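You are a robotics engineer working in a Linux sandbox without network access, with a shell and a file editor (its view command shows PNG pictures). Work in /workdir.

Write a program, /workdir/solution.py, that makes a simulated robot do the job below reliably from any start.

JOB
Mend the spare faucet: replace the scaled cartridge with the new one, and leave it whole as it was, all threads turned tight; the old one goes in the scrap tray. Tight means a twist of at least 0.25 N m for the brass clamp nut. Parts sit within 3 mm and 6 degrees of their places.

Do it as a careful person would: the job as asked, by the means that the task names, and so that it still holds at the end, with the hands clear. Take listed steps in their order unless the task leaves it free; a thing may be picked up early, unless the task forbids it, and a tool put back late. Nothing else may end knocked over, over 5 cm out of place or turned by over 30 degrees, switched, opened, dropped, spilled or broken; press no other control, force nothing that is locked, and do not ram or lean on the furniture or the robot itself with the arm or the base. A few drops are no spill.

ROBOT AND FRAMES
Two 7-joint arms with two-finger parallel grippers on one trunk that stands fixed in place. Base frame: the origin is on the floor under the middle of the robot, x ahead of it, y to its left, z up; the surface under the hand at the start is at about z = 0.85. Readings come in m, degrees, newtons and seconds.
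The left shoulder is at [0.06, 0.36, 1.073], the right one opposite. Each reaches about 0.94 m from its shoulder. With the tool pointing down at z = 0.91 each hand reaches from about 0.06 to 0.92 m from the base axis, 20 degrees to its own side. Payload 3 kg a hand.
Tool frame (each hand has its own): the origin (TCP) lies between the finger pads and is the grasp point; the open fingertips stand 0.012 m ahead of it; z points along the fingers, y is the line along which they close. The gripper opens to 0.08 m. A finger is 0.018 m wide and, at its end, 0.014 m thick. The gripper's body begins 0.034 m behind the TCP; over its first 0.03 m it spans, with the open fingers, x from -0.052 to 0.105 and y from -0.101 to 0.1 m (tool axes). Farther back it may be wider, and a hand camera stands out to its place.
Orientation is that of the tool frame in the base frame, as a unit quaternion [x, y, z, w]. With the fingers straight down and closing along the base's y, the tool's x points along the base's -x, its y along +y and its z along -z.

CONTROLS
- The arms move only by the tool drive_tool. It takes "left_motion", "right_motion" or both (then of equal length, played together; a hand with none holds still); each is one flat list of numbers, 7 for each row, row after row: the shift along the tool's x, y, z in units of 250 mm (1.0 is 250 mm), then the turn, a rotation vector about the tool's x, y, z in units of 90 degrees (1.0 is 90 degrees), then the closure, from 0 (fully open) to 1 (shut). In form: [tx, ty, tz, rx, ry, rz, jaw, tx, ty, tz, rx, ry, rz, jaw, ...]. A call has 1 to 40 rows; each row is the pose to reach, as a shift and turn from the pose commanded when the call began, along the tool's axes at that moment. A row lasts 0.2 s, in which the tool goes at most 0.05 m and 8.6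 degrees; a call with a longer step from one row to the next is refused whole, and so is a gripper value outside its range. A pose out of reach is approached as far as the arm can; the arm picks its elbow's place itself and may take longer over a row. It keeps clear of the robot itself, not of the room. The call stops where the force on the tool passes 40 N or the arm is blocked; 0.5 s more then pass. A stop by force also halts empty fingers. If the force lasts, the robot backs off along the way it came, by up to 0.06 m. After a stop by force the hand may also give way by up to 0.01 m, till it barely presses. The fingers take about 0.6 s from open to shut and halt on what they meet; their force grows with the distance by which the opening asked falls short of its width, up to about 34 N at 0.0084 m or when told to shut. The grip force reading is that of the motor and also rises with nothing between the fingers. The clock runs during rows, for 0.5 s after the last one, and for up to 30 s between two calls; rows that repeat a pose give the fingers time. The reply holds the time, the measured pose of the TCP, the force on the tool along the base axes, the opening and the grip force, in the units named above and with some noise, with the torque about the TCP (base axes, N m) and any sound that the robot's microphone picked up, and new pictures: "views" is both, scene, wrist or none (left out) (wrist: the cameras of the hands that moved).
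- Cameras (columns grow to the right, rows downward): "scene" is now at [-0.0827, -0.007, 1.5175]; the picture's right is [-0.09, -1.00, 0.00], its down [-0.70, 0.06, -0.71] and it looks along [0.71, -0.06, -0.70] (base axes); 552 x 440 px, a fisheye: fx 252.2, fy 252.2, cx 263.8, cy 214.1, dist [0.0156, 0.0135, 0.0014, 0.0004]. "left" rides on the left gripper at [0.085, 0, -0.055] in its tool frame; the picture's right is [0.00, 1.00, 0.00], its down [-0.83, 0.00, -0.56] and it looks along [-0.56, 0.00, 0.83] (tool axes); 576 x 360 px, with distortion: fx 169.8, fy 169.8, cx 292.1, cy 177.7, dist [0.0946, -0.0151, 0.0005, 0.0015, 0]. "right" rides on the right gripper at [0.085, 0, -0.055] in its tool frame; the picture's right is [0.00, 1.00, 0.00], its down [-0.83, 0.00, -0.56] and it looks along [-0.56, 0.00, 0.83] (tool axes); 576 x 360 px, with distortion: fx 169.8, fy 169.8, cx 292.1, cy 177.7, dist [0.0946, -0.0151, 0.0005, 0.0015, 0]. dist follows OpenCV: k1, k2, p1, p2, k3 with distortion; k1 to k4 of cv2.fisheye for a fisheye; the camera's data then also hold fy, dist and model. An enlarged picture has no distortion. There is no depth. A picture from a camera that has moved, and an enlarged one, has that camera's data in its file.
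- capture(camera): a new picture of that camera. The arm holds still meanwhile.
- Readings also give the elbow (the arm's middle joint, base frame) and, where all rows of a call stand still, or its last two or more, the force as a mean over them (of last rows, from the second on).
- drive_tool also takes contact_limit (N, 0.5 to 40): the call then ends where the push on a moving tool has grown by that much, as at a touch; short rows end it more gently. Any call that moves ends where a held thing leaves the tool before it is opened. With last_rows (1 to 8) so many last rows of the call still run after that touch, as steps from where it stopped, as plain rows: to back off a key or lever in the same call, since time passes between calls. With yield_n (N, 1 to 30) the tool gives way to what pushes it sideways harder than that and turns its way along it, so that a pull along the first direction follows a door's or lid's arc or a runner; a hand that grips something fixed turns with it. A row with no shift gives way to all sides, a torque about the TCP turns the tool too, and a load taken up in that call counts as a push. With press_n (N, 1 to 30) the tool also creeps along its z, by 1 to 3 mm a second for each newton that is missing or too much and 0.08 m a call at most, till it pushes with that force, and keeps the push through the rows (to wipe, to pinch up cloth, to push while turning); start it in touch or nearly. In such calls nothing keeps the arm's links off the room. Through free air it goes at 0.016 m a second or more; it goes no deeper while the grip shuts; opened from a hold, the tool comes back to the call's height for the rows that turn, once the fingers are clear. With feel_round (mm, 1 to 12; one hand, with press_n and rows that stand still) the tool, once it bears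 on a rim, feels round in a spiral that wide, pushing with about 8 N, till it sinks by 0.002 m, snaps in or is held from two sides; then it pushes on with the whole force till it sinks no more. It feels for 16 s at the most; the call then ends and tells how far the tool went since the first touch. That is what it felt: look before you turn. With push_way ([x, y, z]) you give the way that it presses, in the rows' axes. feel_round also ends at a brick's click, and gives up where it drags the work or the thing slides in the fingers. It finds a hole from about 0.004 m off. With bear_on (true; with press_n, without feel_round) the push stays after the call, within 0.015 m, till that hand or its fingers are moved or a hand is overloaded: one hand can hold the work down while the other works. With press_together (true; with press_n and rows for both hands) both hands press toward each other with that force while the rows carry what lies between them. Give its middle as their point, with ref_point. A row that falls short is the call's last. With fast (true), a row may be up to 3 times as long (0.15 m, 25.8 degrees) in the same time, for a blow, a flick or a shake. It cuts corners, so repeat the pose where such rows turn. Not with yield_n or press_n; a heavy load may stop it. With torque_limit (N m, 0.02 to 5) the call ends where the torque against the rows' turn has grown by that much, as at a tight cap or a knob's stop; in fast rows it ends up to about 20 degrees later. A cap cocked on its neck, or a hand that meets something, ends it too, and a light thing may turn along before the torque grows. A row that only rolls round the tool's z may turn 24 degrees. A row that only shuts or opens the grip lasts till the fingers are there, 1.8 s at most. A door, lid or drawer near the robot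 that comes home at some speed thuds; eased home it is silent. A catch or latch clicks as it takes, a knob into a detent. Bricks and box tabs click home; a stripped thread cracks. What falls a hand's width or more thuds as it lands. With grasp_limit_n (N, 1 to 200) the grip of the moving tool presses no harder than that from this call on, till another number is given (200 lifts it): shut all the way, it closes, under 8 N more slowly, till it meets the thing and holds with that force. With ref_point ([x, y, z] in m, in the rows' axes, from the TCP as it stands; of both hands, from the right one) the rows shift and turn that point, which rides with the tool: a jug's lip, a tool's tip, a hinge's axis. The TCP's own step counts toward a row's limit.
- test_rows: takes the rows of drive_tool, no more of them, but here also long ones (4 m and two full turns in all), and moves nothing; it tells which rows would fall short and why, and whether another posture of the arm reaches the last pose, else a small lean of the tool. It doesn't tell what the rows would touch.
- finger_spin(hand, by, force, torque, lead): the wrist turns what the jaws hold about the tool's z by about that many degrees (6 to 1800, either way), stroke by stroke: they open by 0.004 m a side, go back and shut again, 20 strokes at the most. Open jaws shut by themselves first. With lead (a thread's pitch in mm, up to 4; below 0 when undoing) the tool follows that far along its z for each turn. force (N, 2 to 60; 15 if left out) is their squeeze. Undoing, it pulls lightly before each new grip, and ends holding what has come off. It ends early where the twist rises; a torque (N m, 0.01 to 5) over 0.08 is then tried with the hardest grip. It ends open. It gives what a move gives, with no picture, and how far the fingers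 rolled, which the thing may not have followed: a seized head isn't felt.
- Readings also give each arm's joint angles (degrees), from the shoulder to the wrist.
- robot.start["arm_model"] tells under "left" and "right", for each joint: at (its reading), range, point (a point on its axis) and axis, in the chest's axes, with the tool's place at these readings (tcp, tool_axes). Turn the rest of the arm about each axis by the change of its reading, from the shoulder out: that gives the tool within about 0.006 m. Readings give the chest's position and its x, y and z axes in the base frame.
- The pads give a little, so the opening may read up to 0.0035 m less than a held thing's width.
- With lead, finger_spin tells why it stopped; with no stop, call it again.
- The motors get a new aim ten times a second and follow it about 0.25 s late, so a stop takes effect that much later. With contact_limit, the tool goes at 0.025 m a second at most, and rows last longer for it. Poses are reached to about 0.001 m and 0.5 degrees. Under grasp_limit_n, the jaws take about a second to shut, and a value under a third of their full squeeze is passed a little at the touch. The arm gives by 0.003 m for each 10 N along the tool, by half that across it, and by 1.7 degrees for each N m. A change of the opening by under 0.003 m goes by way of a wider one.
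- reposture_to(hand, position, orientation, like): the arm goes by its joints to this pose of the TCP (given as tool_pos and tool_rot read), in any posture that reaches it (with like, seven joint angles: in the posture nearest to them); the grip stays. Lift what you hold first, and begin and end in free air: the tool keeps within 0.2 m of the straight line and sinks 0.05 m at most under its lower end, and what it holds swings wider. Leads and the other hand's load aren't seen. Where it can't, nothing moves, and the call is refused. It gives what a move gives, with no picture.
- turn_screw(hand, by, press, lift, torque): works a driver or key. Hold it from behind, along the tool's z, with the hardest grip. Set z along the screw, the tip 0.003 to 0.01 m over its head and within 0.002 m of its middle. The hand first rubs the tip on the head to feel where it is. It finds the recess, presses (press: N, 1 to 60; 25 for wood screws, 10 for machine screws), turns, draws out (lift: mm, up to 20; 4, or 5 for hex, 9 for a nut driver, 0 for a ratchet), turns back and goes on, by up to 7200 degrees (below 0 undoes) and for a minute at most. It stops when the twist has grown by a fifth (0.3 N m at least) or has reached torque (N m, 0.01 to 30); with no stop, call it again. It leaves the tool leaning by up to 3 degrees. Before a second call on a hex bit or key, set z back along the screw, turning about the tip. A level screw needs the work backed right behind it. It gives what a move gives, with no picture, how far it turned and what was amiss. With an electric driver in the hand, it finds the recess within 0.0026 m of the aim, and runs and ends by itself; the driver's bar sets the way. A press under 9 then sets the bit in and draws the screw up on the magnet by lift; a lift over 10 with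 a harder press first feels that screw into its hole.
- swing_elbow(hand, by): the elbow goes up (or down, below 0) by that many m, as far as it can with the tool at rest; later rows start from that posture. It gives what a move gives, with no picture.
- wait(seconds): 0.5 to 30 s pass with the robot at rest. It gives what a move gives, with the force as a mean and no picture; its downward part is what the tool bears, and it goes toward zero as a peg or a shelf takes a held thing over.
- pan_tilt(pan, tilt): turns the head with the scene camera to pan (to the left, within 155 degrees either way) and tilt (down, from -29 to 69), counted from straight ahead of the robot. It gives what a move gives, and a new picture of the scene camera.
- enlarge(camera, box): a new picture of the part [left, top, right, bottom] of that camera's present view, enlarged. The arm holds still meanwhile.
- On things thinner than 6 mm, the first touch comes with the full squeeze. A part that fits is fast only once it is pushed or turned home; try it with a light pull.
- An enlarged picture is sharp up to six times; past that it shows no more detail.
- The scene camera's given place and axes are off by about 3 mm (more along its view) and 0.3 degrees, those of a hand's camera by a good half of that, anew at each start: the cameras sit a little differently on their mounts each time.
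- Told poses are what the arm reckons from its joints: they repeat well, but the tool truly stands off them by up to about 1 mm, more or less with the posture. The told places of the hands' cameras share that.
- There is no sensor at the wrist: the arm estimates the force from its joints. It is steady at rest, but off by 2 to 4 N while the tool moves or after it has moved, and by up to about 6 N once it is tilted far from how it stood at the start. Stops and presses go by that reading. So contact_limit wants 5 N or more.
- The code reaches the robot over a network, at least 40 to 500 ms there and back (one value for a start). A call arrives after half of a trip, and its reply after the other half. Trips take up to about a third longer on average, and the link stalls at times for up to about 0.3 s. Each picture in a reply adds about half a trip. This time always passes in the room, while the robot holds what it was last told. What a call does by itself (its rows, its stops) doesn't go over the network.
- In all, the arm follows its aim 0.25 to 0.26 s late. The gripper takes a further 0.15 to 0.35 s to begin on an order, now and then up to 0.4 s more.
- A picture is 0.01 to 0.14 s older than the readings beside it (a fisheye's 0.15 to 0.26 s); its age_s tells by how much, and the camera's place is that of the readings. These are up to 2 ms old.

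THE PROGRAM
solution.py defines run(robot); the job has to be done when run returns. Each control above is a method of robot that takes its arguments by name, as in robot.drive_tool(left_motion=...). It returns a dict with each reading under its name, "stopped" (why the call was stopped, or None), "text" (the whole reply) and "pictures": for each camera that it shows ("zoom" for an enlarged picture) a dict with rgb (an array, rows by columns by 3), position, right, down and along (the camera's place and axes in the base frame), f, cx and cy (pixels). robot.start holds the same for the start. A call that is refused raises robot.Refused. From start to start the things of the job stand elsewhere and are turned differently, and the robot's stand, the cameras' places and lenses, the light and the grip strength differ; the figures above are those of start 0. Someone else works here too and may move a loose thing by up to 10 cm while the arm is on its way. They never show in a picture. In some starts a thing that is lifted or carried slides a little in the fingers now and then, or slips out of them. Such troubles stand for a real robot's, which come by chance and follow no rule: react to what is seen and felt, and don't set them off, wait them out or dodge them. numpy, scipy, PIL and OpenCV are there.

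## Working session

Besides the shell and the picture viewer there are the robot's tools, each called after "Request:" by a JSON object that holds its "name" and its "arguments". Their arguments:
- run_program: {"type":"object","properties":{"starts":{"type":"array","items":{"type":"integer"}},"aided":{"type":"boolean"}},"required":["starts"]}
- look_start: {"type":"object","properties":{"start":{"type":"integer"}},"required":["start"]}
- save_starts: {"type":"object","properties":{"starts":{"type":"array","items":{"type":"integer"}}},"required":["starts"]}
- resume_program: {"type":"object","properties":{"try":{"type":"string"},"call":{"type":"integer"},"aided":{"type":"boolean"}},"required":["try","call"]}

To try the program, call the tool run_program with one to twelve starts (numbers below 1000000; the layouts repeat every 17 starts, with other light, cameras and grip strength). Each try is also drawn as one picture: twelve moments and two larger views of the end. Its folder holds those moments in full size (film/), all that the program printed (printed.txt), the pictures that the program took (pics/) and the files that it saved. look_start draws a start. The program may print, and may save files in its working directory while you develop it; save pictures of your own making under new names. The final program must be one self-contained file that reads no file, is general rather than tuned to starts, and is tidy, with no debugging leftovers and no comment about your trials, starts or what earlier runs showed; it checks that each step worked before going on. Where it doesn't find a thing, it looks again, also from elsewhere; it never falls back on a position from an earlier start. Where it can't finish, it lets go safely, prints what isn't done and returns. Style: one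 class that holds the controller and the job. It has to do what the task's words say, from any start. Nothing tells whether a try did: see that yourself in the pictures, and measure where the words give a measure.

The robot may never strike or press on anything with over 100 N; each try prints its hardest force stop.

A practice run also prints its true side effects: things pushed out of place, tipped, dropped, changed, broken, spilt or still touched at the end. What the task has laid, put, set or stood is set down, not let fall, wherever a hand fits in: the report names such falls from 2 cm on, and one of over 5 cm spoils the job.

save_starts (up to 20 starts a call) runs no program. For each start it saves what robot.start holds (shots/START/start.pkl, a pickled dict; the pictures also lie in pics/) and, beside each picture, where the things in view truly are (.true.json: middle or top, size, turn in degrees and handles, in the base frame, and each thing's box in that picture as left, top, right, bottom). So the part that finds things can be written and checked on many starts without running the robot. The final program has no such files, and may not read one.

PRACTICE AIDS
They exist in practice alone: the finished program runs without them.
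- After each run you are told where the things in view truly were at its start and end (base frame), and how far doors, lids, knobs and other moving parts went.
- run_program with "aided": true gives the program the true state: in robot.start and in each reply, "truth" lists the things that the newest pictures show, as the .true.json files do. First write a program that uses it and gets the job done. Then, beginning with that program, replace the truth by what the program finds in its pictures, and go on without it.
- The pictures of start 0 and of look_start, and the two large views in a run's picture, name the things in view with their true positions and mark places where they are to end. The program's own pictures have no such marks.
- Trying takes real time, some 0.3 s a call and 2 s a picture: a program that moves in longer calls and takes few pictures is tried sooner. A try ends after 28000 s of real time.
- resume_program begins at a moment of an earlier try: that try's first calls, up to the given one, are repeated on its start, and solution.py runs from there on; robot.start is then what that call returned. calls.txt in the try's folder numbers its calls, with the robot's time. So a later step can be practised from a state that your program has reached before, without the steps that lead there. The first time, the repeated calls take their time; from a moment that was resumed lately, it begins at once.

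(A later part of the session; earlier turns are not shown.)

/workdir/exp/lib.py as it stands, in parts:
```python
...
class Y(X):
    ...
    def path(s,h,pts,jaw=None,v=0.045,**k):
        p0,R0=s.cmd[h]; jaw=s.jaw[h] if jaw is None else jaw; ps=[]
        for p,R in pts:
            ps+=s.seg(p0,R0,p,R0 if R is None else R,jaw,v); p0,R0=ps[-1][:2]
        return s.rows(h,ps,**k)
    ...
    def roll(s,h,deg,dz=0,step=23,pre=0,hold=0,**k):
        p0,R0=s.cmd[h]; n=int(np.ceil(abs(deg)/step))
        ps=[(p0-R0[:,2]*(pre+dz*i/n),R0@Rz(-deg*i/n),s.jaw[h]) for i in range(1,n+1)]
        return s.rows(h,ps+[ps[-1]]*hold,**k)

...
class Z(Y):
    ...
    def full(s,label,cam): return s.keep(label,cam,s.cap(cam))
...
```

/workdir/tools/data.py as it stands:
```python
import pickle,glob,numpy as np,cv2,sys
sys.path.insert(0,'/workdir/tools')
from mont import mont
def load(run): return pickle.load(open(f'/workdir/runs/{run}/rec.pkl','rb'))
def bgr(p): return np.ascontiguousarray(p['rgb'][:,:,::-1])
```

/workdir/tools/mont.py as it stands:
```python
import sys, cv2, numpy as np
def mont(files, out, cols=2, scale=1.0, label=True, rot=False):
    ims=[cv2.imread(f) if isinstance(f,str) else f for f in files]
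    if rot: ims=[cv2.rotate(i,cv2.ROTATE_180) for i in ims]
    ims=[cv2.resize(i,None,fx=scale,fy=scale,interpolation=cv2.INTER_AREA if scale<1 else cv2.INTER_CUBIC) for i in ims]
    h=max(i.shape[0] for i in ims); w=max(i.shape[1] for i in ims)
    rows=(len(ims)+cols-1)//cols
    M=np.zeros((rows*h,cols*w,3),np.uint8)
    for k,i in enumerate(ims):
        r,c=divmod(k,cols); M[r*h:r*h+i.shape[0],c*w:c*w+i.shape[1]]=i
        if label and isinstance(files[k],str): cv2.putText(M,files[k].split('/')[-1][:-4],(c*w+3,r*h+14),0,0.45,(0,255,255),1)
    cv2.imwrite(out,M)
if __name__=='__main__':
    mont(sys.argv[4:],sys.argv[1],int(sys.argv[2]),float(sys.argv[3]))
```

View /workdir/v/a.png

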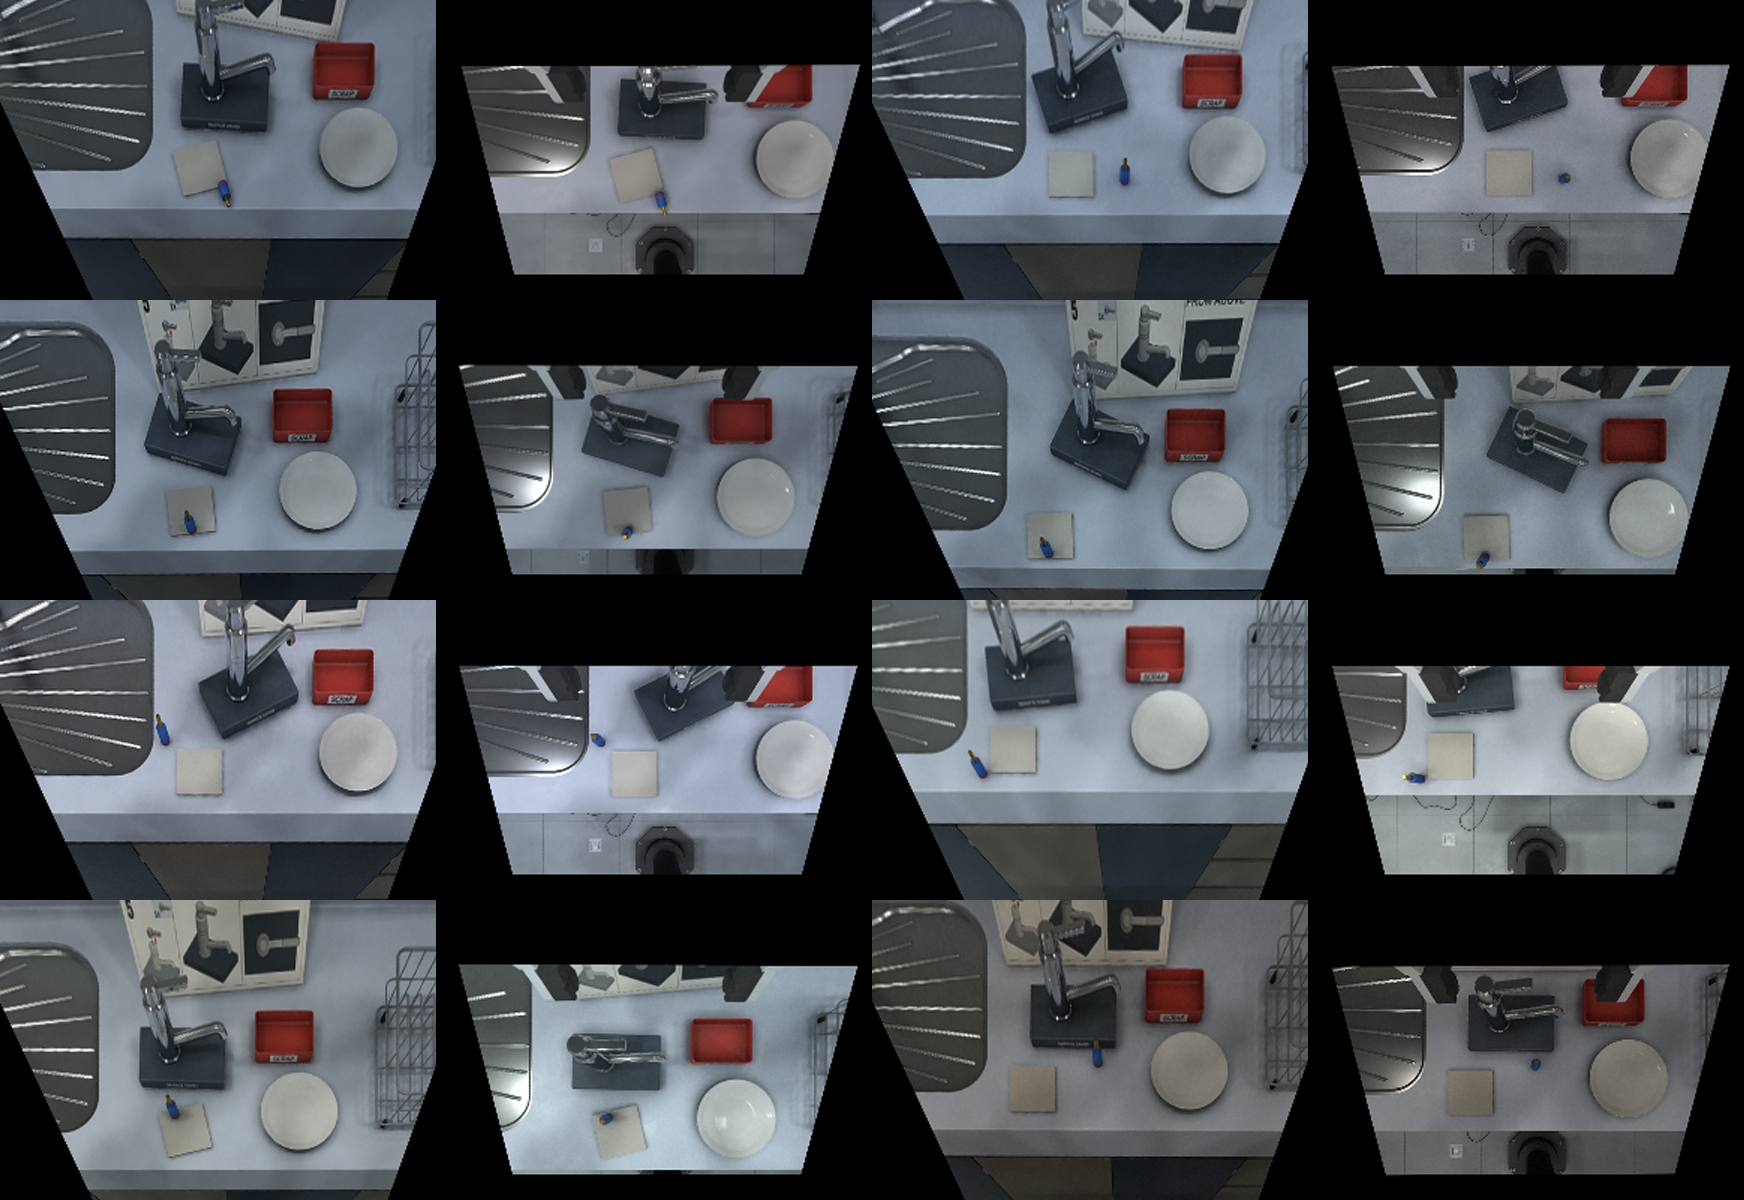

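```bash
cd /workdir && cat > src/a_head.py <<'E'
"""Replace the cartridge of the spare faucet.

Lever, cover and clamp nut come off and are set down on bare counter, the scaled
cartridge goes into the scrap tray, and the faucet is built up again round the new one.
Things are located by fitting the edges of their shapes to enlarged pictures.
A pose is a pair (rotation matrix, position in m); a part's origin is the middle of its foot.
"""
from itertools import product
from types import SimpleNamespace as Record

import cv2
import numpy as np
from scipy.spatial.transform import Rotation

COUNTER = 0.85
AHEAD, LEFT, UP = np.eye(3)
FINGERS_DOWN = np.diag([-1.0, 1.0, -1.0])
SIDE = {"left": 1, "right": -1}

LEVER, COVER, NUT, OLD, NEW = "lever", "chrome cover", "clamp nut", "scaled cartridge", "new cartridge"
BODY, TRAY = "faucet body", "scrap tray"
PLAIN, BRASS, BLUE, RED = range(4)

# Shapes in mm. drums: (radius, foot, top, colour); rings: (radius, height, weight);
# bars: (middle, half size, rise in degrees, bevel, weight).
CARTRIDGE_RINGS = [(3.8, 59.9, 1.5), (4.9, 58.6, 0.5), (4.8, 35.6, 1), (12.2, 35.4, 1), (12.2, 0.3, 1)]
SHAPES = {
    BODY: dict(drums=[(29, 25, 29, PLAIN), (24.3, 29, 106.8, PLAIN), (16.4, 107, 113.4, BRASS)],
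               rings=[(28.3, 30, 0.2), (24.3, 106.9, 1), (16.5, 107.5, 0.5), (16.4, 113.4, 0.5),
                      (15.3, 115.3, 1), (13.8, 115.3, 1), (12.9, 114, 1)],
               bars=[((30, 0, 12), (110, 70, 11.8), 0, 0, 0.2), ((88, 0, 80), (66, 10.5, 10.5), 14, 0, 0)]),
    OLD: dict(drums=[(12.3, 0, 35.4, PLAIN), (4.9, 35.6, 58.6, BRASS)], rings=CARTRIDGE_RINGS),
    NEW: dict(drums=[(12.3, 0, 35.4, BLUE), (4.9, 35.6, 58.6, BRASS)], rings=CARTRIDGE_RINGS),
    NUT: dict(drums=[(20.5, 0, 28.4, BRASS)],
              rings=[(6.9, 29.1, 1.5), (20.4, 28.4, 1), (20.6, 12, 0.3), (20.5, 0.6, 1), (17, 0, 1)]),
    COVER: dict(drums=[(24.3, 0, 30.7, PLAIN), (19.7, 30.7, 35.1, PLAIN)],
                rings=[(6.9, 35.2, 1.5), (19.75, 35.2, 1), (24.3, 30.7, 1), (24.3, 0.3, 0.5), (21.5, 0, 1)]),
    LEVER: dict(drums=[(17.75, 0, 22, PLAIN), (13.8, 22, 26, PLAIN)],
                rings=[(13.8, 26, 1.5), (17.75, 22, 1.5), (17.75, 0.2, 0.7), (5.2, 0, 1.5)],
                bars=[((47, 0, 22.9), (32.5, 9, 4.4), 9, 2, 0.3)]),
    TRAY: dict(bars=[((0, y, 15), (75, 1.5, 15), 0, 0, 0) for y in (-53.5, 53.5)]
               + [((x, 0, 15), (1.5, 55, 15), 0, 0, 0) for x in (-73.5, 73.5)]),
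}

# home: height of the mounted part's foot over the counter; hold: grasp point over its foot.
PARTS = {
    LEVER: Record(home=0.1423, width=0.0355, height=0.026, hold=0.0155, colour=PLAIN),
    COVER: Record(home=0.1071, width=0.0486, height=0.035, hold=0.021, colour=PLAIN),
    NUT: Record(home=0.108, width=0.041, height=0.029, hold=0.018, colour=BRASS),
    OLD: Record(home=0.097, width=0.0246, height=0.0355, hold=0.0325, colour=PLAIN),
    NEW: Record(home=0.097, width=0.0246, height=0.0355, hold=0.0325, colour=BLUE),
}

CELL = 0.004
GRID = np.dstack(np.meshgrid(np.arange(0.2, 1.0, CELL), np.arange(-0.5, 0.7, CELL), [COUNTER], indexing="ij"))
DIRECTIONS = 12


def turn(axis, degrees):
    return Rotation.from_rotvec(np.multiply(axis, degrees), degrees=True).as_matrix()


def rotation_vector(rotation):
    return Rotation.from_matrix(rotation).as_rotvec(degrees=True)


def length(vectors):
    return np.linalg.norm(vectors, axis=-1)


def unit(vectors):
    return vectors / (length(vectors)[..., None] + 1e-12)


def heading(vector):
    return np.degrees(np.arctan2(vector[1], vector[0]))


def lean(vector):
    """Angle between a unit vector and the upward direction."""
    return np.degrees(np.arccos(np.clip(vector[2], -1, 1)))


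def wrap(degrees):
    return (degrees + 180) % 360 - 180


def chain(outer, inner):
    return outer[0] @ inner[0], outer[1] + outer[0] @ inner[1]


def invert(pose):
    return pose[0].T, -pose[0].T @ pose[1]


def raised(pose, height):
    return pose[0], pose[1] + UP * height


def outward(pose, points):
    return points @ pose[0].T + pose[1]


def inward(pose, points):
    return (points - pose[1]) @ pose[0]


def circle(count):
    angles = np.arange(count) * 2 * np.pi / count
    return np.c_[np.cos(angles), np.sin(angles), np.zeros(count)]

E
cat > src/b_vision.py <<'E'

def build_shape(*names):
    """Solids, edge samples and colour samples of one part, or of the body with parts mounted on it."""
    drums, bars, edges, paint = [], [], [], []
    for name in names:
        foot = PARTS[name].home * 1000 if BODY in names and name != BODY else 0
        for radius, low, high, colour in SHAPES[name].get("drums", []):
            drums.append(np.array([radius, foot + low, foot + high]) / 1000)
            bands = [(radius, z) for z in np.arange(high - 3, low + 6, -7)]
            bands += [(0.75 * radius, high), (0.92 * radius, low)] * (name != BODY)
            paint += [[*(r * way + UP * (foot + z)), colour] for r, z in bands for way in circle(10)]
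        for radius, height, weight in SHAPES[name].get("rings", []):
            edges += [[*(radius * way + UP * (foot + height)), *np.cross(UP, way), weight]
                      for way in circle(int(3 * radius) + 6)]
        for middle, half, rise, bevel, weight in SHAPES[name].get("bars", []):
            pose = turn(LEFT, -rise), np.add(middle, UP * foot)
            bars.append(((pose[0], pose[1] / 1000), (np.array(half) - bevel / 2) / 1000))
            for along, first, second in product(range(3 * (weight > 0)), (-1, 1), (-1, 1)):
                way, one, two = np.roll(np.eye(3), -along, axis=0)
                for inset in [first * one, second * two][:1 + (bevel > 0)]:
                    corner = (first * one + second * two) * half - bevel * inset
                    edges += [[*outward(pose, corner + way * t), *(pose[0] @ way), 3 * weight]
                              for t in np.arange(3 - half[along], half[along] - 2, 6)]
    edges, paint = np.reshape(edges, (-1, 7)), np.reshape(paint, (-1, 4))
    return Record(drums=drums, bars=bars, points=edges[:, :3] / 1000, tangents=edges[:, 3:6], weights=edges[:, 6],
                  spots=paint[:, :3] / 1000, colours=paint[:, 3].astype(int))


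def distance_to(shape, pose, points):
    """Distance of points from a shape, below zero inside it."""
    local = inward(pose, points)
    across = length(local[..., :2])
    excesses = [np.stack([across - radius, abs(local[..., 2] - (low + high) / 2) - (high - low) / 2], -1)
                for radius, low, high in shape.drums]
    excesses += [abs(inward(frame, local)) - half for frame, half in shape.bars]
    return np.min([length(np.maximum(e, 0)) + np.minimum(e.max(-1), 0) for e in excesses], axis=0)


def make_view(picture, eye, fingers=()):
    """A picture with its camera, its gradients in units of its grain, and the colour class of each pixel."""
    logs = cv2.GaussianBlur(np.log(picture["rgb"].astype(np.float32) + 20), (0, 0), 1.1)
    red, green, blue = cv2.split(logs)
    tones = np.dstack([logs.mean(2), 0.7 * (red - blue)])
    slopes = np.dstack([cv2.Sobel(tones, cv2.CV_32F, 1, 0), cv2.Sobel(tones, cv2.CV_32F, 0, 1)]) / 8
    colours = np.select([(red - green > 0.45) & (green - blue < 0.25), (red - blue > 0.5) & (green - blue > 0.3),
                         (blue - red > 0.6) & (blue - green > 0.25)], [RED, BRASS, BLUE], PLAIN)
    return Record(tones=tones, slopes=slopes / max(np.median(length(slopes)), 0.003), colours=colours.astype(np.uint8),
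                  eye=eye, axes=np.array([picture[key] for key in ("right", "down", "along")]), focal=picture["f"],
                  centre=np.array([picture["cx"], picture["cy"]]), fingers=fingers)


def project(view, points):
    seen = (points - view.eye) @ view.axes.T
    return view.centre + view.focal * seen[..., :2] / np.maximum(seen[..., 2:], 1e-3)


def sample(image, pixels, mode=cv2.INTER_LINEAR):
    return cv2.remap(image, pixels.astype(np.float32), None, mode)


def behind_bar(frame, half, points, eye):
    start = inward(frame, points)
    ray = inward(frame, eye) - start + 1e-12
    near, far = (-half - start) / ray, (half - start) / ray
    return np.maximum(np.minimum(near, far).max(-1), 0) < np.minimum(np.maximum(near, far).min(-1), 1)


def in_sight(view, points):
    """Which points lie in the picture and are not hidden by the fingers."""
    pixels = project(view, points)
    seen = ((pixels > 3) & (pixels < np.array(view.colours.shape[::-1]) - 4)).all(-1)
    for frame, half in view.fingers:
        seen &= ~behind_bar(frame, half, points, view.eye)
    return seen


def exposed(shape, points, eye, skin=3e-4):
    """Which of a shape's own points the shape does not hide from the eye."""
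    ray = eye - points + 1e-12
    nearest = -(points * ray)[:, :2].sum(1) / (ray[:, :2] ** 2).sum(1)
    hidden = np.zeros(len(points), bool)
    for radius, low, high in shape.drums:
        ends = (np.array([[low + skin], [high - skin]]) - points[:, 2]) / ray[:, 2]
        enter, leave = np.maximum(ends.min(0), 0), ends.max(0)
        closest = points + np.clip(nearest, enter, leave)[:, None] * ray
        hidden |= (leave > enter) & (length(closest[:, :2]) < radius - skin)
    for frame, half in shape.bars:
        hidden |= behind_bar(frame, half - skin, points, eye)
    return ~hidden


def outline(view, shape, pose):
    """Points, picture directions and weights of the edges that a shape turns toward a camera."""
    eye = inward(pose, view.eye)
    points, tangents, weights = [shape.points], [shape.tangents], [shape.weights]
    for (radius, low, high), side in product(shape.drums, (-1, 1)):
        if length(eye[:2]) > 1.2 * radius:
            angle = np.arctan2(eye[1], eye[0]) + side * np.arccos(radius / length(eye[:2]))
            heights = np.arange(low + 2, high - 1, 3) if high > 1 else np.arange(low + 0.002, high - 0.001, 0.003)
            points.append(radius * np.array([np.cos(angle), np.sin(angle), 0]) + np.outer(heights, UP))
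            tangents.append(np.outer(np.ones(len(heights)), UP))
            weights.append(np.full(len(heights), length(unit(eye - UP * high)[:2])))
    points, tangents, weights = map(np.concatenate, (points, tangents, weights))
    keep = exposed(shape, points, eye)
    points, tangents = outward(pose, points[keep]), tangents[keep] @ pose[0].T
    return points, unit(project(view, points + 1e-4 * tangents) - project(view, points)), weights[keep]


def colour_match(view, shape, pose, shifts):
    """Share of a shape's surface that has the right colour, for each shift of its pose."""
    keep = exposed(shape, shape.spots, inward(pose, view.eye))
    spots = outward(pose, shape.spots[keep]) + shifts[:, None]
    seen = in_sight(view, spots) if len(shifts) == 1 else np.ones(spots.shape[:2], bool)
    right = sample(view.colours, project(view, spots), cv2.INTER_NEAREST) == shape.colours[keep]
    return (right & seen).sum(1) / np.maximum(seen.sum(1), 1)


def find_edges(view, shape, pose, reach):
    """For each visible edge sample: its point, normal, weight, and the gap to and strength of the picture's edge."""
    points, along, weights = outline(view, shape, pose)
    seen = in_sight(view, points)
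    across = along[:, ::-1] * [-1, 1]
    steps = np.arange(-reach - 0.5, reach + 0.6, 0.5)
    track = project(view, points)[:, None] + steps[:, None] * across[:, None]
    slopes = sum(sample(view.slopes, track + k * along[:, None]) for k in (-2.5, 0, 2.5)) / 3
    rise, skew = (length(slopes[..., :2] * way[:, None, :1] + slopes[..., 2:] * way[:, None, 1:])
                  for way in (across, along))
    before, here, after = rise[:, :-2], rise[:, 1:-1], rise[:, 2:]
    clean = np.maximum(here - 2 * skew[:, 1:-1], 0) ** 2 * ((here > before) & (here >= after))
    strength = clean / (clean + 2)
    gaps = steps[1:-1] + np.clip(0.25 * (before - after) / np.minimum(before - 2 * here + after, -1e-6), -0.5, 0.5)
    best = np.arange(len(points)), np.argmax(strength * np.exp(-(steps[1:-1] / reach) ** 2), axis=1)
    return points, across, weights * seen, gaps[best], strength[best]


def agreement(views, shape, pose):
    """How well the pictures bear out a shape at a pose, from 0 to 1."""
    marks = []
    for view in views:
        _, _, weights, _, strength = find_edges(view, shape, pose, 1.5)
        colour = colour_match(view, shape, pose, np.zeros((1, 3)))[0]
        marks.append(weights @ strength / max(weights.sum(), 40) * min(1, colour / 0.85) ** 2)
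    return float(np.mean(marks))


def refine(views, shape, pose, spread, frame=np.eye(3), reaches=(8, 6, 4, 3, 2, 2)):
    """Pull a pose onto the pictures' edges. spread: how far it may shift (m) and turn (degrees) in frame's axes."""
    scale = np.kron(np.eye(2), frame) * np.r_[spread[:3], np.radians(spread[3:])]
    moved = np.zeros(6)
    for reach in reaches:
        rows, gaps, trust = [], [], []
        for view in views:
            points, across, weights, gap, strength = find_edges(view, shape, pose, reach)
            seen = (points - view.eye) @ view.axes.T
            pull = view.focal / seen[:, 2:] * np.c_[across, -(across * seen[:, :2]).sum(1) / seen[:, 2]] @ view.axes
            rows.append(np.c_[pull, np.cross(points - pose[1], pull)] @ scale)
            gaps.append(gap)
            trust.append(weights * strength)
        rows, gaps, trust = map(np.concatenate, (rows, gaps, trust))
        step = np.zeros(6)
        for _ in range(4):
            weighted = rows.T * trust / (1 + ((gaps - rows @ step) / (0.35 * reach)) ** 2) ** 2 / reach ** 2
            step = np.linalg.solve(weighted @ rows + np.eye(6), weighted @ gaps - moved)
        moved += step
        step = scale @ step
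        pose = Rotation.from_rotvec(step[3:]).as_matrix() @ pose[0], pose[1] + step[:3]
    return pose


def direction_maps(view, slack):
    """For each edge direction, how strongly such an edge passes within slack pixels."""
    gx, gy = view.slopes[..., :2], view.slopes[..., 2:]
    cosine, sine = (gy * gy - gx * gx).sum(2), -2 * (gx * gy).sum(2)
    cosine, sine = (cv2.GaussianBlur(layer, (0, 0), 1) for layer in (cosine, sine))
    energy = np.hypot(cosine, sine) + 1e-6
    disc = cv2.getStructuringElement(cv2.MORPH_ELLIPSE, (2 * slack + 1,) * 2)
    maps = np.array([cv2.dilate(np.maximum((cosine * c + sine * s) / energy, 0) ** 6 * energy / (energy + 6), disc)
                     for c, s, _ in circle(DIRECTIONS).astype(np.float32)])
    maps = np.array([cv2.GaussianBlur(layer, (0, 0), 0.5 * slack) for layer in maps - 0.7 * maps.mean(0)])
    maps[:, [0, -1]] = maps[:, :, [0, -1]] = 0
    return maps


def search(views, shape, poses, radius, spread, frame=np.eye(3), pitch=0.002, tries=6):
    """Best (agreement, pose) of a shape near any of the poses, shifted in the plane of frame's first two axes."""
    steps = np.arange(-int(radius / pitch), int(radius / pitch) + 1) * pitch
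    shifts = np.array([(x, y, 0) for x in steps for y in steps if np.hypot(x, y) <= radius + 1e-6]) @ frame.T
    marks = np.zeros((len(poses), len(shifts)))
    for view in views:
        middle = outward(poses[0], np.median(shape.points, axis=0))
        maps = direction_maps(view, max(1, round(0.4 * pitch * view.focal / length(middle - view.eye))))
        for mark, pose in zip(marks, poses):
            points, along, weights = outline(view, shape, pose)
            layers = np.round(heading(along.T) * DIRECTIONS / 180).astype(int) % DIRECTIONS
            pixels = (project(view, points + shifts[:, None]) + 0.5).astype(int)
            hits = maps[layers, pixels[..., 1].clip(0, maps.shape[1] - 1), pixels[..., 0].clip(0, maps.shape[2] - 1)]
            mark += hits @ weights / weights.sum() + 0.4 * colour_match(view, shape, pose, shifts)
    found = []
    for _ in range(tries):
        which, where = np.unravel_index(marks.argmax(), marks.shape)
        marks[which, length(shifts - shifts[where]) < 1.5 * pitch] = -np.inf
        pose = refine(views, shape, (poses[which][0], poses[which][1] + shifts[where]), spread, frame)
        found.append((agreement(views, shape, pose), pose))
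    return max(found, key=lambda entry: entry[0])

E
cat > tools/viz.py <<'E'
import sys; sys.path[:0]=['/workdir/tools']
from data import *
import time
np.set_printoptions(precision=2,suppress=True,linewidth=220)
exec(open('/workdir/src/a_head.py').read()+open('/workdir/src/b_vision.py').read())
def draw(pic,view,shape,pose,text=''):
    im=bgr(pic).copy()
    if shape is not None:
        P,n,w,g,s=find_edges(view,shape,pose,1.5)
        for u,ww,ss in zip(project(view,P),w,s):
            if ww>0: cv2.circle(im,tuple((u*16).astype(int)),20,(0,255,0) if ss>.5 else (0,0,255),-1,cv2.LINE_AA,4)
    cv2.putText(im,text,(4,18),0,0.6,(0,255,255),2)
    return im
def fingers(tool,w):
    return [(chain(tool,(np.eye(3),np.array([0,s*(w/2+y),z]))),np.array(h)) for s in(-1,1) for y,z,h in((0.007,0,(.0105,.0085,.013)),(0.019,-.024,(.012,.014,.012)))]
E
cat > /tmp/t1.py <<'E'
import sys; sys.path[:0]=['/workdir/tools']
from viz import *
ST={'lever':[BODY,OLD,NUT,COVER,LEVER],'cover':[BODY,OLD,NUT,COVER],'nut':[BODY,OLD,NUT],'old':[BODY,OLD],'seat':[BODY]}
SH={k:build_shape(*v) for k,v in ST.items()}
NM={'lever':LEVER,'cover':COVER,'nut':NUT,'old':OLD,'new':NEW}
ims=[]
for s in (0,1,7,9,10,11,12,21):
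    r=load(f'013_start{s}'); c0=np.r_[r[5]['truth']['chrome cover']['centre'][:2],COUNTER]; yaw=r[5]['truth']['faucet lever']['yaw']
    def tool(e):
        R=Rotation.from_quat(e['state']['left_tool_rot']).as_matrix(); return R,e['pic']['position']-R@[.085,0,-.055]
    def V(e,d): t=tool(e); return make_view(e['pic'],e['pic']['position']+t[0]@d,fingers(t,e['state']['left_width']))
    es=[e for e in r if e['label'] in('lever','lever_gripped')]
    d=np.zeros(3); pose=(turn(UP,yaw),c0); t0=time.time()
    for it,rad in enumerate((0.01,0.002,0.002)):
        A=[];b=[];mk=[]
        for e in es:
            v=V(e,d); m,p=search([v],SH['lever'],[pose],rad,[.005,.005,0,0,0,5],tries=3); mk.append(m)
            ray=unit(p[1]+UP*.16-v.eye); Pj=np.eye(3)-np.outer(ray,ray)
            A.append(Pj@np.c_[np.eye(3)[:,:2],-tool(e)[0]]); b.append(Pj@(p[1]-pose[1]))
        A=np.vstack(A);b=np.concatenate(b); x=np.linalg.lstsq(A,b,rcond=None)[0]; d=d+x[2:]; pose=(p[0],pose[1]+np.r_[x[:2],0])
    print(s,'cal',d*1e3,'pos',(pose[1]-c0)*1e3,'res',abs(A@x-b).max()*1e3,np.array(mk),round(time.time()-t0,1))
    for lab in ST:
        out=[]
        for i,e in enumerate([e for e in r if e['label']==lab]):
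            v=V(e,d); m,p=search([v],SH[lab],[pose],0.008,[.005,.005,0,0,0,5],tries=3); out.append(f'{m:.2f} {(p[1]-c0)[:2]*1e3} {heading(p[0][:,0])-yaw:.1f}')
            if i==1:
                oth=[search([v],SH[l],[pose],0.008,[.005,.005,0,0,0,5],tries=2)[0] for l in ST]
                if s==21: ims.append(draw(e['pic'],v,SH[lab],p))
        print('   ',lab,' | '.join(out),np.array(oth))
    for lab in NM:
        out=[]
        for e in r:
            if e['label'] in(lab+'_gripped',lab+'_held'):
                v=V(e,d); t=tool(e); sh=build_shape(NM[lab]); g=chain(t,(FINGERS_DOWN,np.array([0,0,PARTS[NM[lab]].hold])))
                m,p=search([v],sh,[g],0.01,[.004,.004,.0005,1,8*(lab=='lever'),8],frame=t[0][:,[0,2,1]]); h=chain(invert(t),p)
                out.append(f"{e['label']} {m:.2f} {h[1]*1e3} {rotation_vector(h[0]@FINGERS_DOWN)}"+(f' abs {(p[1]-c0-UP*PARTS[NM[lab]].home)*1e3}' if 'gripped' in e['label'] else ''))
                if s==1 and 'held' in e['label']: ims.append(draw(e['pic'],v,sh,p))
        if out: print('   ',' | '.join(out))
mont(ims,'v/a.png',3)
E
time python3 /tmp/t1.py
```

```text
0 cal [-0.97 -0.35 -0.9 ] pos [0.16 0.09 0.  ] res 0.17868052834207085 [0.87 0.83 0.85 0.81] 2.1
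    lever 0.87 [-0.01  0.08] 0.2 | 0.83 [0.29 0.02] 0.1 | 0.85 [0.19 0.19] 0.1 [0.83 0.31 0.02 0.15 0.3 ]
    cover 0.89 [-0.14 -0.07] 0.2 | 0.85 [-0.11  0.23] 0.2 | 0.86 [0.39 0.06] -0.8 [0.4  0.85 0.21 0.37 0.32]
    nut 0.86 [-0.09 -0.01] 0.1 | 0.90 [0.11 0.26] -0.0 | 0.86 [0.12 0.19] -0.9 [0.16 0.37 0.9  0.25 0.32]
    old 0.76 [-0.26  0.01] 0.2 | 0.84 [-0.03  0.46] 0.2 | 0.79 [0.04 0.24] -0.9 [0.26 0.4  0.31 0.84 0.64]
    seat 0.85 [-0.09 -0.09] 0.2 | 0.92 [-0.15  0.31] 0.0 | 0.88 [0.11 0.08] -0.9 [0.34 0.23 0.14 0.43 0.92]
    lever_gripped 0.79 [ 1.55 -0.1  19.14] [-0.22  0.47 -0.3 ] abs [0.32 1.18 0.55] | lever_held 0.80 [-0.27 -0.05 19.71] [-0.31 -0.6  -0.48]
    cover_gripped 0.74 [-0.24 -0.11 22.42] [0.09 0.29 0.  ] abs [-0.57 -0.44 -0.4 ] | cover_held 0.84 [-0.1  -0.14 22.51] [0.12 0.42 0.  ]
    nut_held 0.97 [-0.45  0.12 17.22] [-0.   -0.63  0.  ]
    old_gripped 0.57 [ 0.6  -0.04 34.01] [-0.07  3.89  0.  ] abs [ 0.08  1.36 -0.65] | old_held 0.78 [-1.78 -0.11 33.99] [-0.02  1.17  0.  ]
1 cal [0.07 2.25 0.78] pos [ 0.41 -0.76  0.  ] res 0.19592344613869678 [0.82 0.75 0.81 0.75] 2.0
    lever 0.82 [ 0.32 -0.81] -0.2 | 0.76 [ 0.32 -0.72] -0.8 | 0.81 [ 0.38 -0.83] 0.5 [0.76 0.22 0.01 0.14 0.3 ]
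    cover 0.81 [ 0.37 -1.07] -0.1 | 0.82 [ 0.17 -0.49] 0.2 | 0.82 [ 0.55 -0.67] -0.6 [0.4  0.82 0.21 0.36 0.3 ]
    nut 0.82 [ 0.22 -0.69] -0.1 | 0.87 [ 0.53 -0.75] 0.0 | 0.85 [ 0.17 -0.8 ] -0.1 [0.21 0.34 0.87 0.22 0.33]
    old 0.75 [ 0.1  -0.35] -0.0 | 0.78 [ 0.14 -0.64] 0.1 | 0.75 [ 0.15 -0.69] -0.2 [0.27 0.4  0.3  0.78 0.63]
    seat 0.85 [ 0.12 -0.6 ] -0.1 | 0.92 [ 0.35 -0.74] 0.0 | 0.84 [ 0.21 -0.66] -0.5 [0.33 0.19 0.1  0.39 0.92]
    lever_gripped 0.70 [-1.02  0.13 18.58] [ 0.28 -0.45  0.63] abs [ 0.45 -0.69  0.28] | lever_held 0.70 [-0.78 -0.04 18.5 ] [ 0.16 -0.39  0.88]
    cover_gripped 0.67 [-0.8   0.03 20.95] [ 0.1  -0.22 -0.  ] abs [ 0.4  -0.74  0.22] | cover_held 0.77 [-0.43  0.09 20.83] [-0.01 -0.17  0.  ]
    nut_held 0.86 [ 0.66  0.03 16.41] [ 0.2  -0.53 -0.  ]
    old_gripped 0.48 [-3.4   0.02 33.9 ] [0.19 0.39 0.  ] abs [ 1.21 -2.77 -0.79] | old_held 0.79 [-1.95  0.07 33.29] [ 0.06  1.07 -0.  ]
7 cal [ 2.66 -0.14 -2.35] pos [-0.62  0.19  0.  ] res 0.14994213042942448 [0.72 0.77 0.72 0.65] 1.9
    lever 0.74 [-0.58  0.22] -0.1 | 0.73 [-0.49  0.08] 0.0 | 0.72 [-0.55  0.32] -0.1 [0.73 0.28 0.02 0.17 0.34]
    cover 0.77 [-0.56 -0.18] 0.0 | 0.78 [-0.37  0.35] 0.2 | 0.80 [-0.09 -0.07] 0.0 [0.41 0.78 0.21 0.42 0.36]
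    nut 0.79 [-0.62  0.6 ] 0.2 | 0.73 [-0.07 -0.19] -0.1 | 0.83 [-0.93 -0.05] -0.3 [0.2  0.38 0.73 0.24 0.31]
    old 0.80 [-0.91  0.  ] 0.3 | 0.72 [-0.42 -0.15] -0.0 | 0.76 [-0.81 -0.21] 0.0 [0.25 0.37 0.27 0.72 0.61]
    seat 0.79 [-0.75 -0.28] 0.1 | 0.85 [-0.46 -0.13] 0.1 | 0.77 [-0.5  -0.05] 0.0 [0.28 0.17 0.1  0.43 0.85]
    lever_gripped 0.71 [ 2.42 -0.24 17.68] [-0.32  0.54  0.48] abs [-0.06  2.48  1.68] | lever_held 0.74 [ 0.65 -0.16 18.43] [-0.12 -0.35  0.74]
    cover_gripped 0.65 [ 0.16 -0.19 21.73] [-0.04 -0.38 -0.  ] abs [-0.43  0.56  0.67] | cover_held 0.79 [ 0.68 -0.31 21.61] [-0.19  0.04  0.  ]
    nut_held 0.93 [ 0.67 -0.14 17.16] [-0.2  -0.66  0.  ]
    old_gripped 0.57 [ 2.48 -0.02 31.23] [-0.18  3.09  0.  ] abs [-0.05  0.7   0.77] | old_held 0.71 [-2.86 -0.08 33.03] [-0.25 -0.02  0.  ]
9 cal [-0.13  0.54  0.83] pos [-0.77  0.06  0.  ] res 0.08061392445764803 [0.75 0.72 0.79 0.73] 1.9
    lever 0.77 [-0.78 -0.03] -0.9 | 0.73 [-0.76  0.14] -0.8 | 0.79 [-0.85  0.03] -0.7 [0.73 0.28 0.04 0.12 0.31]
    cover 0.78 [-1.18 -0.23] -0.6 | 0.77 [-1.01  0.04] -0.7 | 0.86 [-0.77 -0.35] -0.3 [0.38 0.77 0.2  0.39 0.34]
    nut 0.79 [-0.39 -0.42] -0.2 | 0.80 [-0.22 -0.32] -0.5 | 0.82 [-0.35 -0.43] -0.0 [0.19 0.36 0.8  0.24 0.35]
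    old 0.76 [-0.51 -0.35] -0.1 | 0.77 [-0.19 -0.46] -0.4 | 0.79 [-0.  -0.6] -0.3 [0.24 0.4  0.26 0.77 0.62]
    seat 0.88 [-0.56 -0.68] -0.1 | 0.88 [-0.04 -0.53] -0.3 | 0.88 [-0.33 -0.77] -0.5 [0.28 0.18 0.1  0.36 0.88]
    lever_gripped 0.68 [ 1.04 -0.06 17.92] [-0.15  0.09  0.47] abs [-0.07  1.43  1.  ] | lever_held 0.64 [-0.58 -0.2  18.8 ] [-0.02 -0.68  0.23]
    cover_gripped 0.58 [-0.03 -0.3  23.08] [ 0.12 -0.58 -0.  ] abs [-0.88  0.11  0.42] | cover_held 0.73 [ 0.33 -0.26 23.  ] [ 0.27 -0.42 -0.  ]
    nut_held 0.87 [ 1.15 -0.31 15.96] [0.24 1.57 0.  ]
    old_gripped 0.55 [ 1.5  -0.04 31.15] [-0.19  2.1  -0.  ] abs [1.12 1.58 1.72] | old_held 0.80 [-1.56 -0.14 32.63] [-0.24  0.96 -0.  ]
10 cal [-2.57 -1.18  0.54] pos [0.52 0.92 0.  ] res 0.3678664133042604 [0.87 0.84 0.77 0.74] 1.8
    lever 0.87 [0.65 0.94] -0.4 | 0.84 [0.9  0.73] -0.2 | 0.77 [0.58 1.31] -0.0 [0.84 0.25 0.02 0.14 0.31]
    cover 0.89 [0.63 0.81] -0.3 | 0.85 [0.29 1.26] -0.3 | 0.89 [0.55 1.34] -0.6 [0.39 0.85 0.2  0.4  0.33]
    nut 0.84 [0.3  1.21] -0.3 | 0.88 [0.83 0.97] 0.2 | 0.87 [0.33 1.26] -0.3 [0.22 0.39 0.88 0.26 0.32]
    old 0.72 [-0.02  1.03] -0.3 | 0.74 [0.23 0.44] 0.0 | 0.84 [-0.18  0.7 ] -0.1 [0.26 0.36 0.24 0.74 0.66]
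    seat 0.89 [-0.04  0.72] -0.2 | 0.91 [-0.15  0.6 ] 0.0 | 0.92 [-0.17  0.81] -0.1 [0.33 0.19 0.11 0.36 0.91]
    lever_gripped 0.70 [ 1.24 -0.04 18.4 ] [-0.06  0.27 -0.45] abs [-0.51  1.76  0.68] | lever_held 0.22 [-7.8  -0.01 11.81] [-0.02 -0.27 -0.01]
    cover_gripped 0.67 [ 2.54  0.1  21.61] [-0.12  0.19  0.  ] abs [-0.68  1.42  0.17] | cover_held 0.78 [ 2.37  0.02 21.39] [-0.14  0.02 -0.  ]
    nut_held 0.93 [-0.43  0.   17.34] [-0.22 -0.54  0.  ]
    old_gripped 0.51 [-4.93  0.03 32.77] [-0.03 -3.07  0.  ] abs [ 1.88 -3.3   0.33] | old_held 0.78 [-0.94  0.03 32.85] [0.01 1.38 0.  ]
11 cal [-1.93  0.81 -0.38] pos [-0.7  -0.35  0.  ] res 0.08030633018857006 [0.88 0.8  0.83 0.78] 1.7
    lever 0.88 [-0.77 -0.23] -0.1 | 0.80 [-0.79 -0.39] -0.4 | 0.83 [-0.62 -0.38] -1.2 [0.8  0.26 0.03 0.15 0.27]
    cover 0.87 [-0.49 -0.4 ] -0.7 | 0.83 [-0.64 -0.31] -0.6 | 0.89 [-0.6  -0.13] -1.4 [0.39 0.83 0.19 0.36 0.3 ]
    nut 0.86 [-0.6 -0.5] -0.7 | 0.85 [-0.85 -0.27] -0.8 | 0.88 [-0.68 -0.39] -1.2 [0.18 0.36 0.85 0.25 0.31]
    old 0.78 [-0.43 -0.52] -0.2 | 0.78 [-0.78 -0.4 ] -0.7 | 0.77 [-0.75 -0.2 ] -1.3 [0.26 0.38 0.24 0.78 0.6 ]
    seat 0.85 [-0.6  -0.13] -0.2 | 0.84 [-0.54 -0.34] -0.7 | 0.83 [-0.5  -0.39] -1.3 [0.3  0.19 0.1  0.36 0.84]
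    lever_gripped 0.71 [ 0.35 -0.18 18.51] [-0.25  0.29  0.6 ] abs [-0.6   0.63  0.45] | lever_held 0.77 [-0.94 -0.25 19.29] [ 0.01 -0.45  0.5 ]
    cover_gripped 0.67 [ 0.23 -0.2  23.24] [-0.09 -0.23 -0.  ] abs [-1.14 -0.63 -0.54] | cover_held 0.80 [ 0.41 -0.25 23.19] [-0.05 -0.08 -0.  ]
    nut_held 0.93 [-0.57 -0.24 17.78] [-0.24 -0.52 -0.  ]
    old_gripped 0.57 [ 0.88 -0.06 33.95] [-0.17  3.59 -0.  ] abs [ 0.12  0.98 -0.69] | old_held 0.78 [-1.64 -0.12 34.16] [-0.16  1.12 -0.  ]
12 cal [-3.47 -2.08  1.61] pos [ 0.57 -0.11  0.  ] res 0.37520545858248633 [0.78 0.76 0.82 0.59] 1.9
    lever 0.76 [ 0.87 -0.22] -0.2 | 0.73 [ 0.79 -0.12] -0.4 | 0.79 [0.52 0.03] -0.3 [0.73 0.29 0.02 0.14 0.27]
    cover 0.83 [ 0.75 -0.36] 0.1 | 0.80 [ 0.65 -0.13] 0.4 | 0.84 [0.49 0.08] -0.8 [0.41 0.8  0.18 0.37 0.29]
    nut 0.77 [0.68 0.33] -0.4 | 0.83 [ 0.91 -0.38] -0.0 | 0.84 [ 0.1  -0.07] -0.4 [0.2  0.38 0.83 0.27 0.35]
    old 0.68 [0.36 1.34] -0.3 | 0.72 [0.82 0.92] 0.2 | 0.79 [0.28 1.16] -0.5 [0.24 0.36 0.24 0.72 0.61]
    seat 0.85 [0.6  1.55] -0.4 | 0.86 [0.63 1.18] -0.1 | 0.89 [0.23 1.44] -0.4 [0.33 0.23 0.11 0.42 0.86]
    lever_gripped 0.70 [ 1.59 -0.02 18.13] [-0.21  0.3  -0.05] abs [-0.16  1.92  1.12] | lever_held 0.73 [ 0.18  0.05 18.85] [-0.3  -0.51  0.24]
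    cover_gripped 0.69 [-0.14 -0.05 22.81] [-0.06 -0.12  0.  ] abs [-0.65  0.06  0.31] | cover_held 0.80 [ 0.28  0.1  22.87] [-0.23  0.14 -0.  ]
    nut_held 0.92 [ 1.06 -0.07 16.22] [ 0.03 -0.5  -0.  ]
    old_gripped 0.52 [-1.73  0.01 34.49] [-0.49  1.14 -0.  ] abs [-0.38 -0.55 -0.67] | old_held 0.67 [-0.92  0.01 33.65] [-0.36  1.02 -0.  ]
21 cal [ 0.34  0.26 -2.8 ] pos [-0.07 -0.67  0.  ] res 0.08421755071948443 [0.83 0.8  0.78 0.76] 1.9
    lever 0.82 [-0.07 -0.53] 0.2 | 0.77 [-0.16 -0.73] 0.4 | 0.73 [-0.03 -0.72] 0.2 [0.77 0.32 0.02 0.18 0.27]
    cover 0.86 [-0.36 -0.54] 0.4 | 0.85 [-0.39 -0.71] 0.5 | 0.86 [ 0.09 -0.8 ] 0.2 [0.42 0.85 0.22 0.4  0.33]
    nut 0.87 [-0.35 -0.71] 0.1 | 0.81 [-0.1  -0.69] 0.2 | 0.91 [-0.45 -0.97] 0.4 [0.17 0.32 0.81 0.24 0.32]
    old 0.78 [-0.3  -0.12] 0.3 | 0.77 [-0.01 -0.27] 0.2 | 0.79 [-0.4 -0.5] 0.5 [0.27 0.36 0.32 0.77 0.62]
    seat 0.86 [-0.16  0.15] 0.3 | 0.85 [-0.36 -0.11] 0.4 | 0.92 [-0.2  -0.28] 0.7 [0.32 0.21 0.13 0.4  0.85]
    lever_gripped 0.74 [ 0.42 -0.09 17.84] [-0.02  0.31 -0.53] abs [-0.11  1.04  1.17] | lever_held 0.76 [-0.52  0.02 18.27] [ 0.02 -0.22 -0.15]
    cover_gripped 0.68 [-0.08 -0.03 22.86] [ 0.2  -0.12 -0.  ] abs [-1.18 -0.38  0.38] | cover_held 0.80 [ 0.2  -0.02 22.81] [ 0.15 -0.01 -0.  ]
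    nut_held 0.94 [ 1.29 -0.   16.67] [ 0.19 -0.5  -0.  ]
    old_gripped 0.52 [ 0.42  0.05 33.01] [ 0.02  2.14 -0.  ] abs [-0.34 -0.2  -0.19] | old_held 0.73 [-0.2   0.02 32.88] [ 0.06  1.21 -0.  ]
real	0m58.429s
user	0m56.739s
sys	0m0.815s
```

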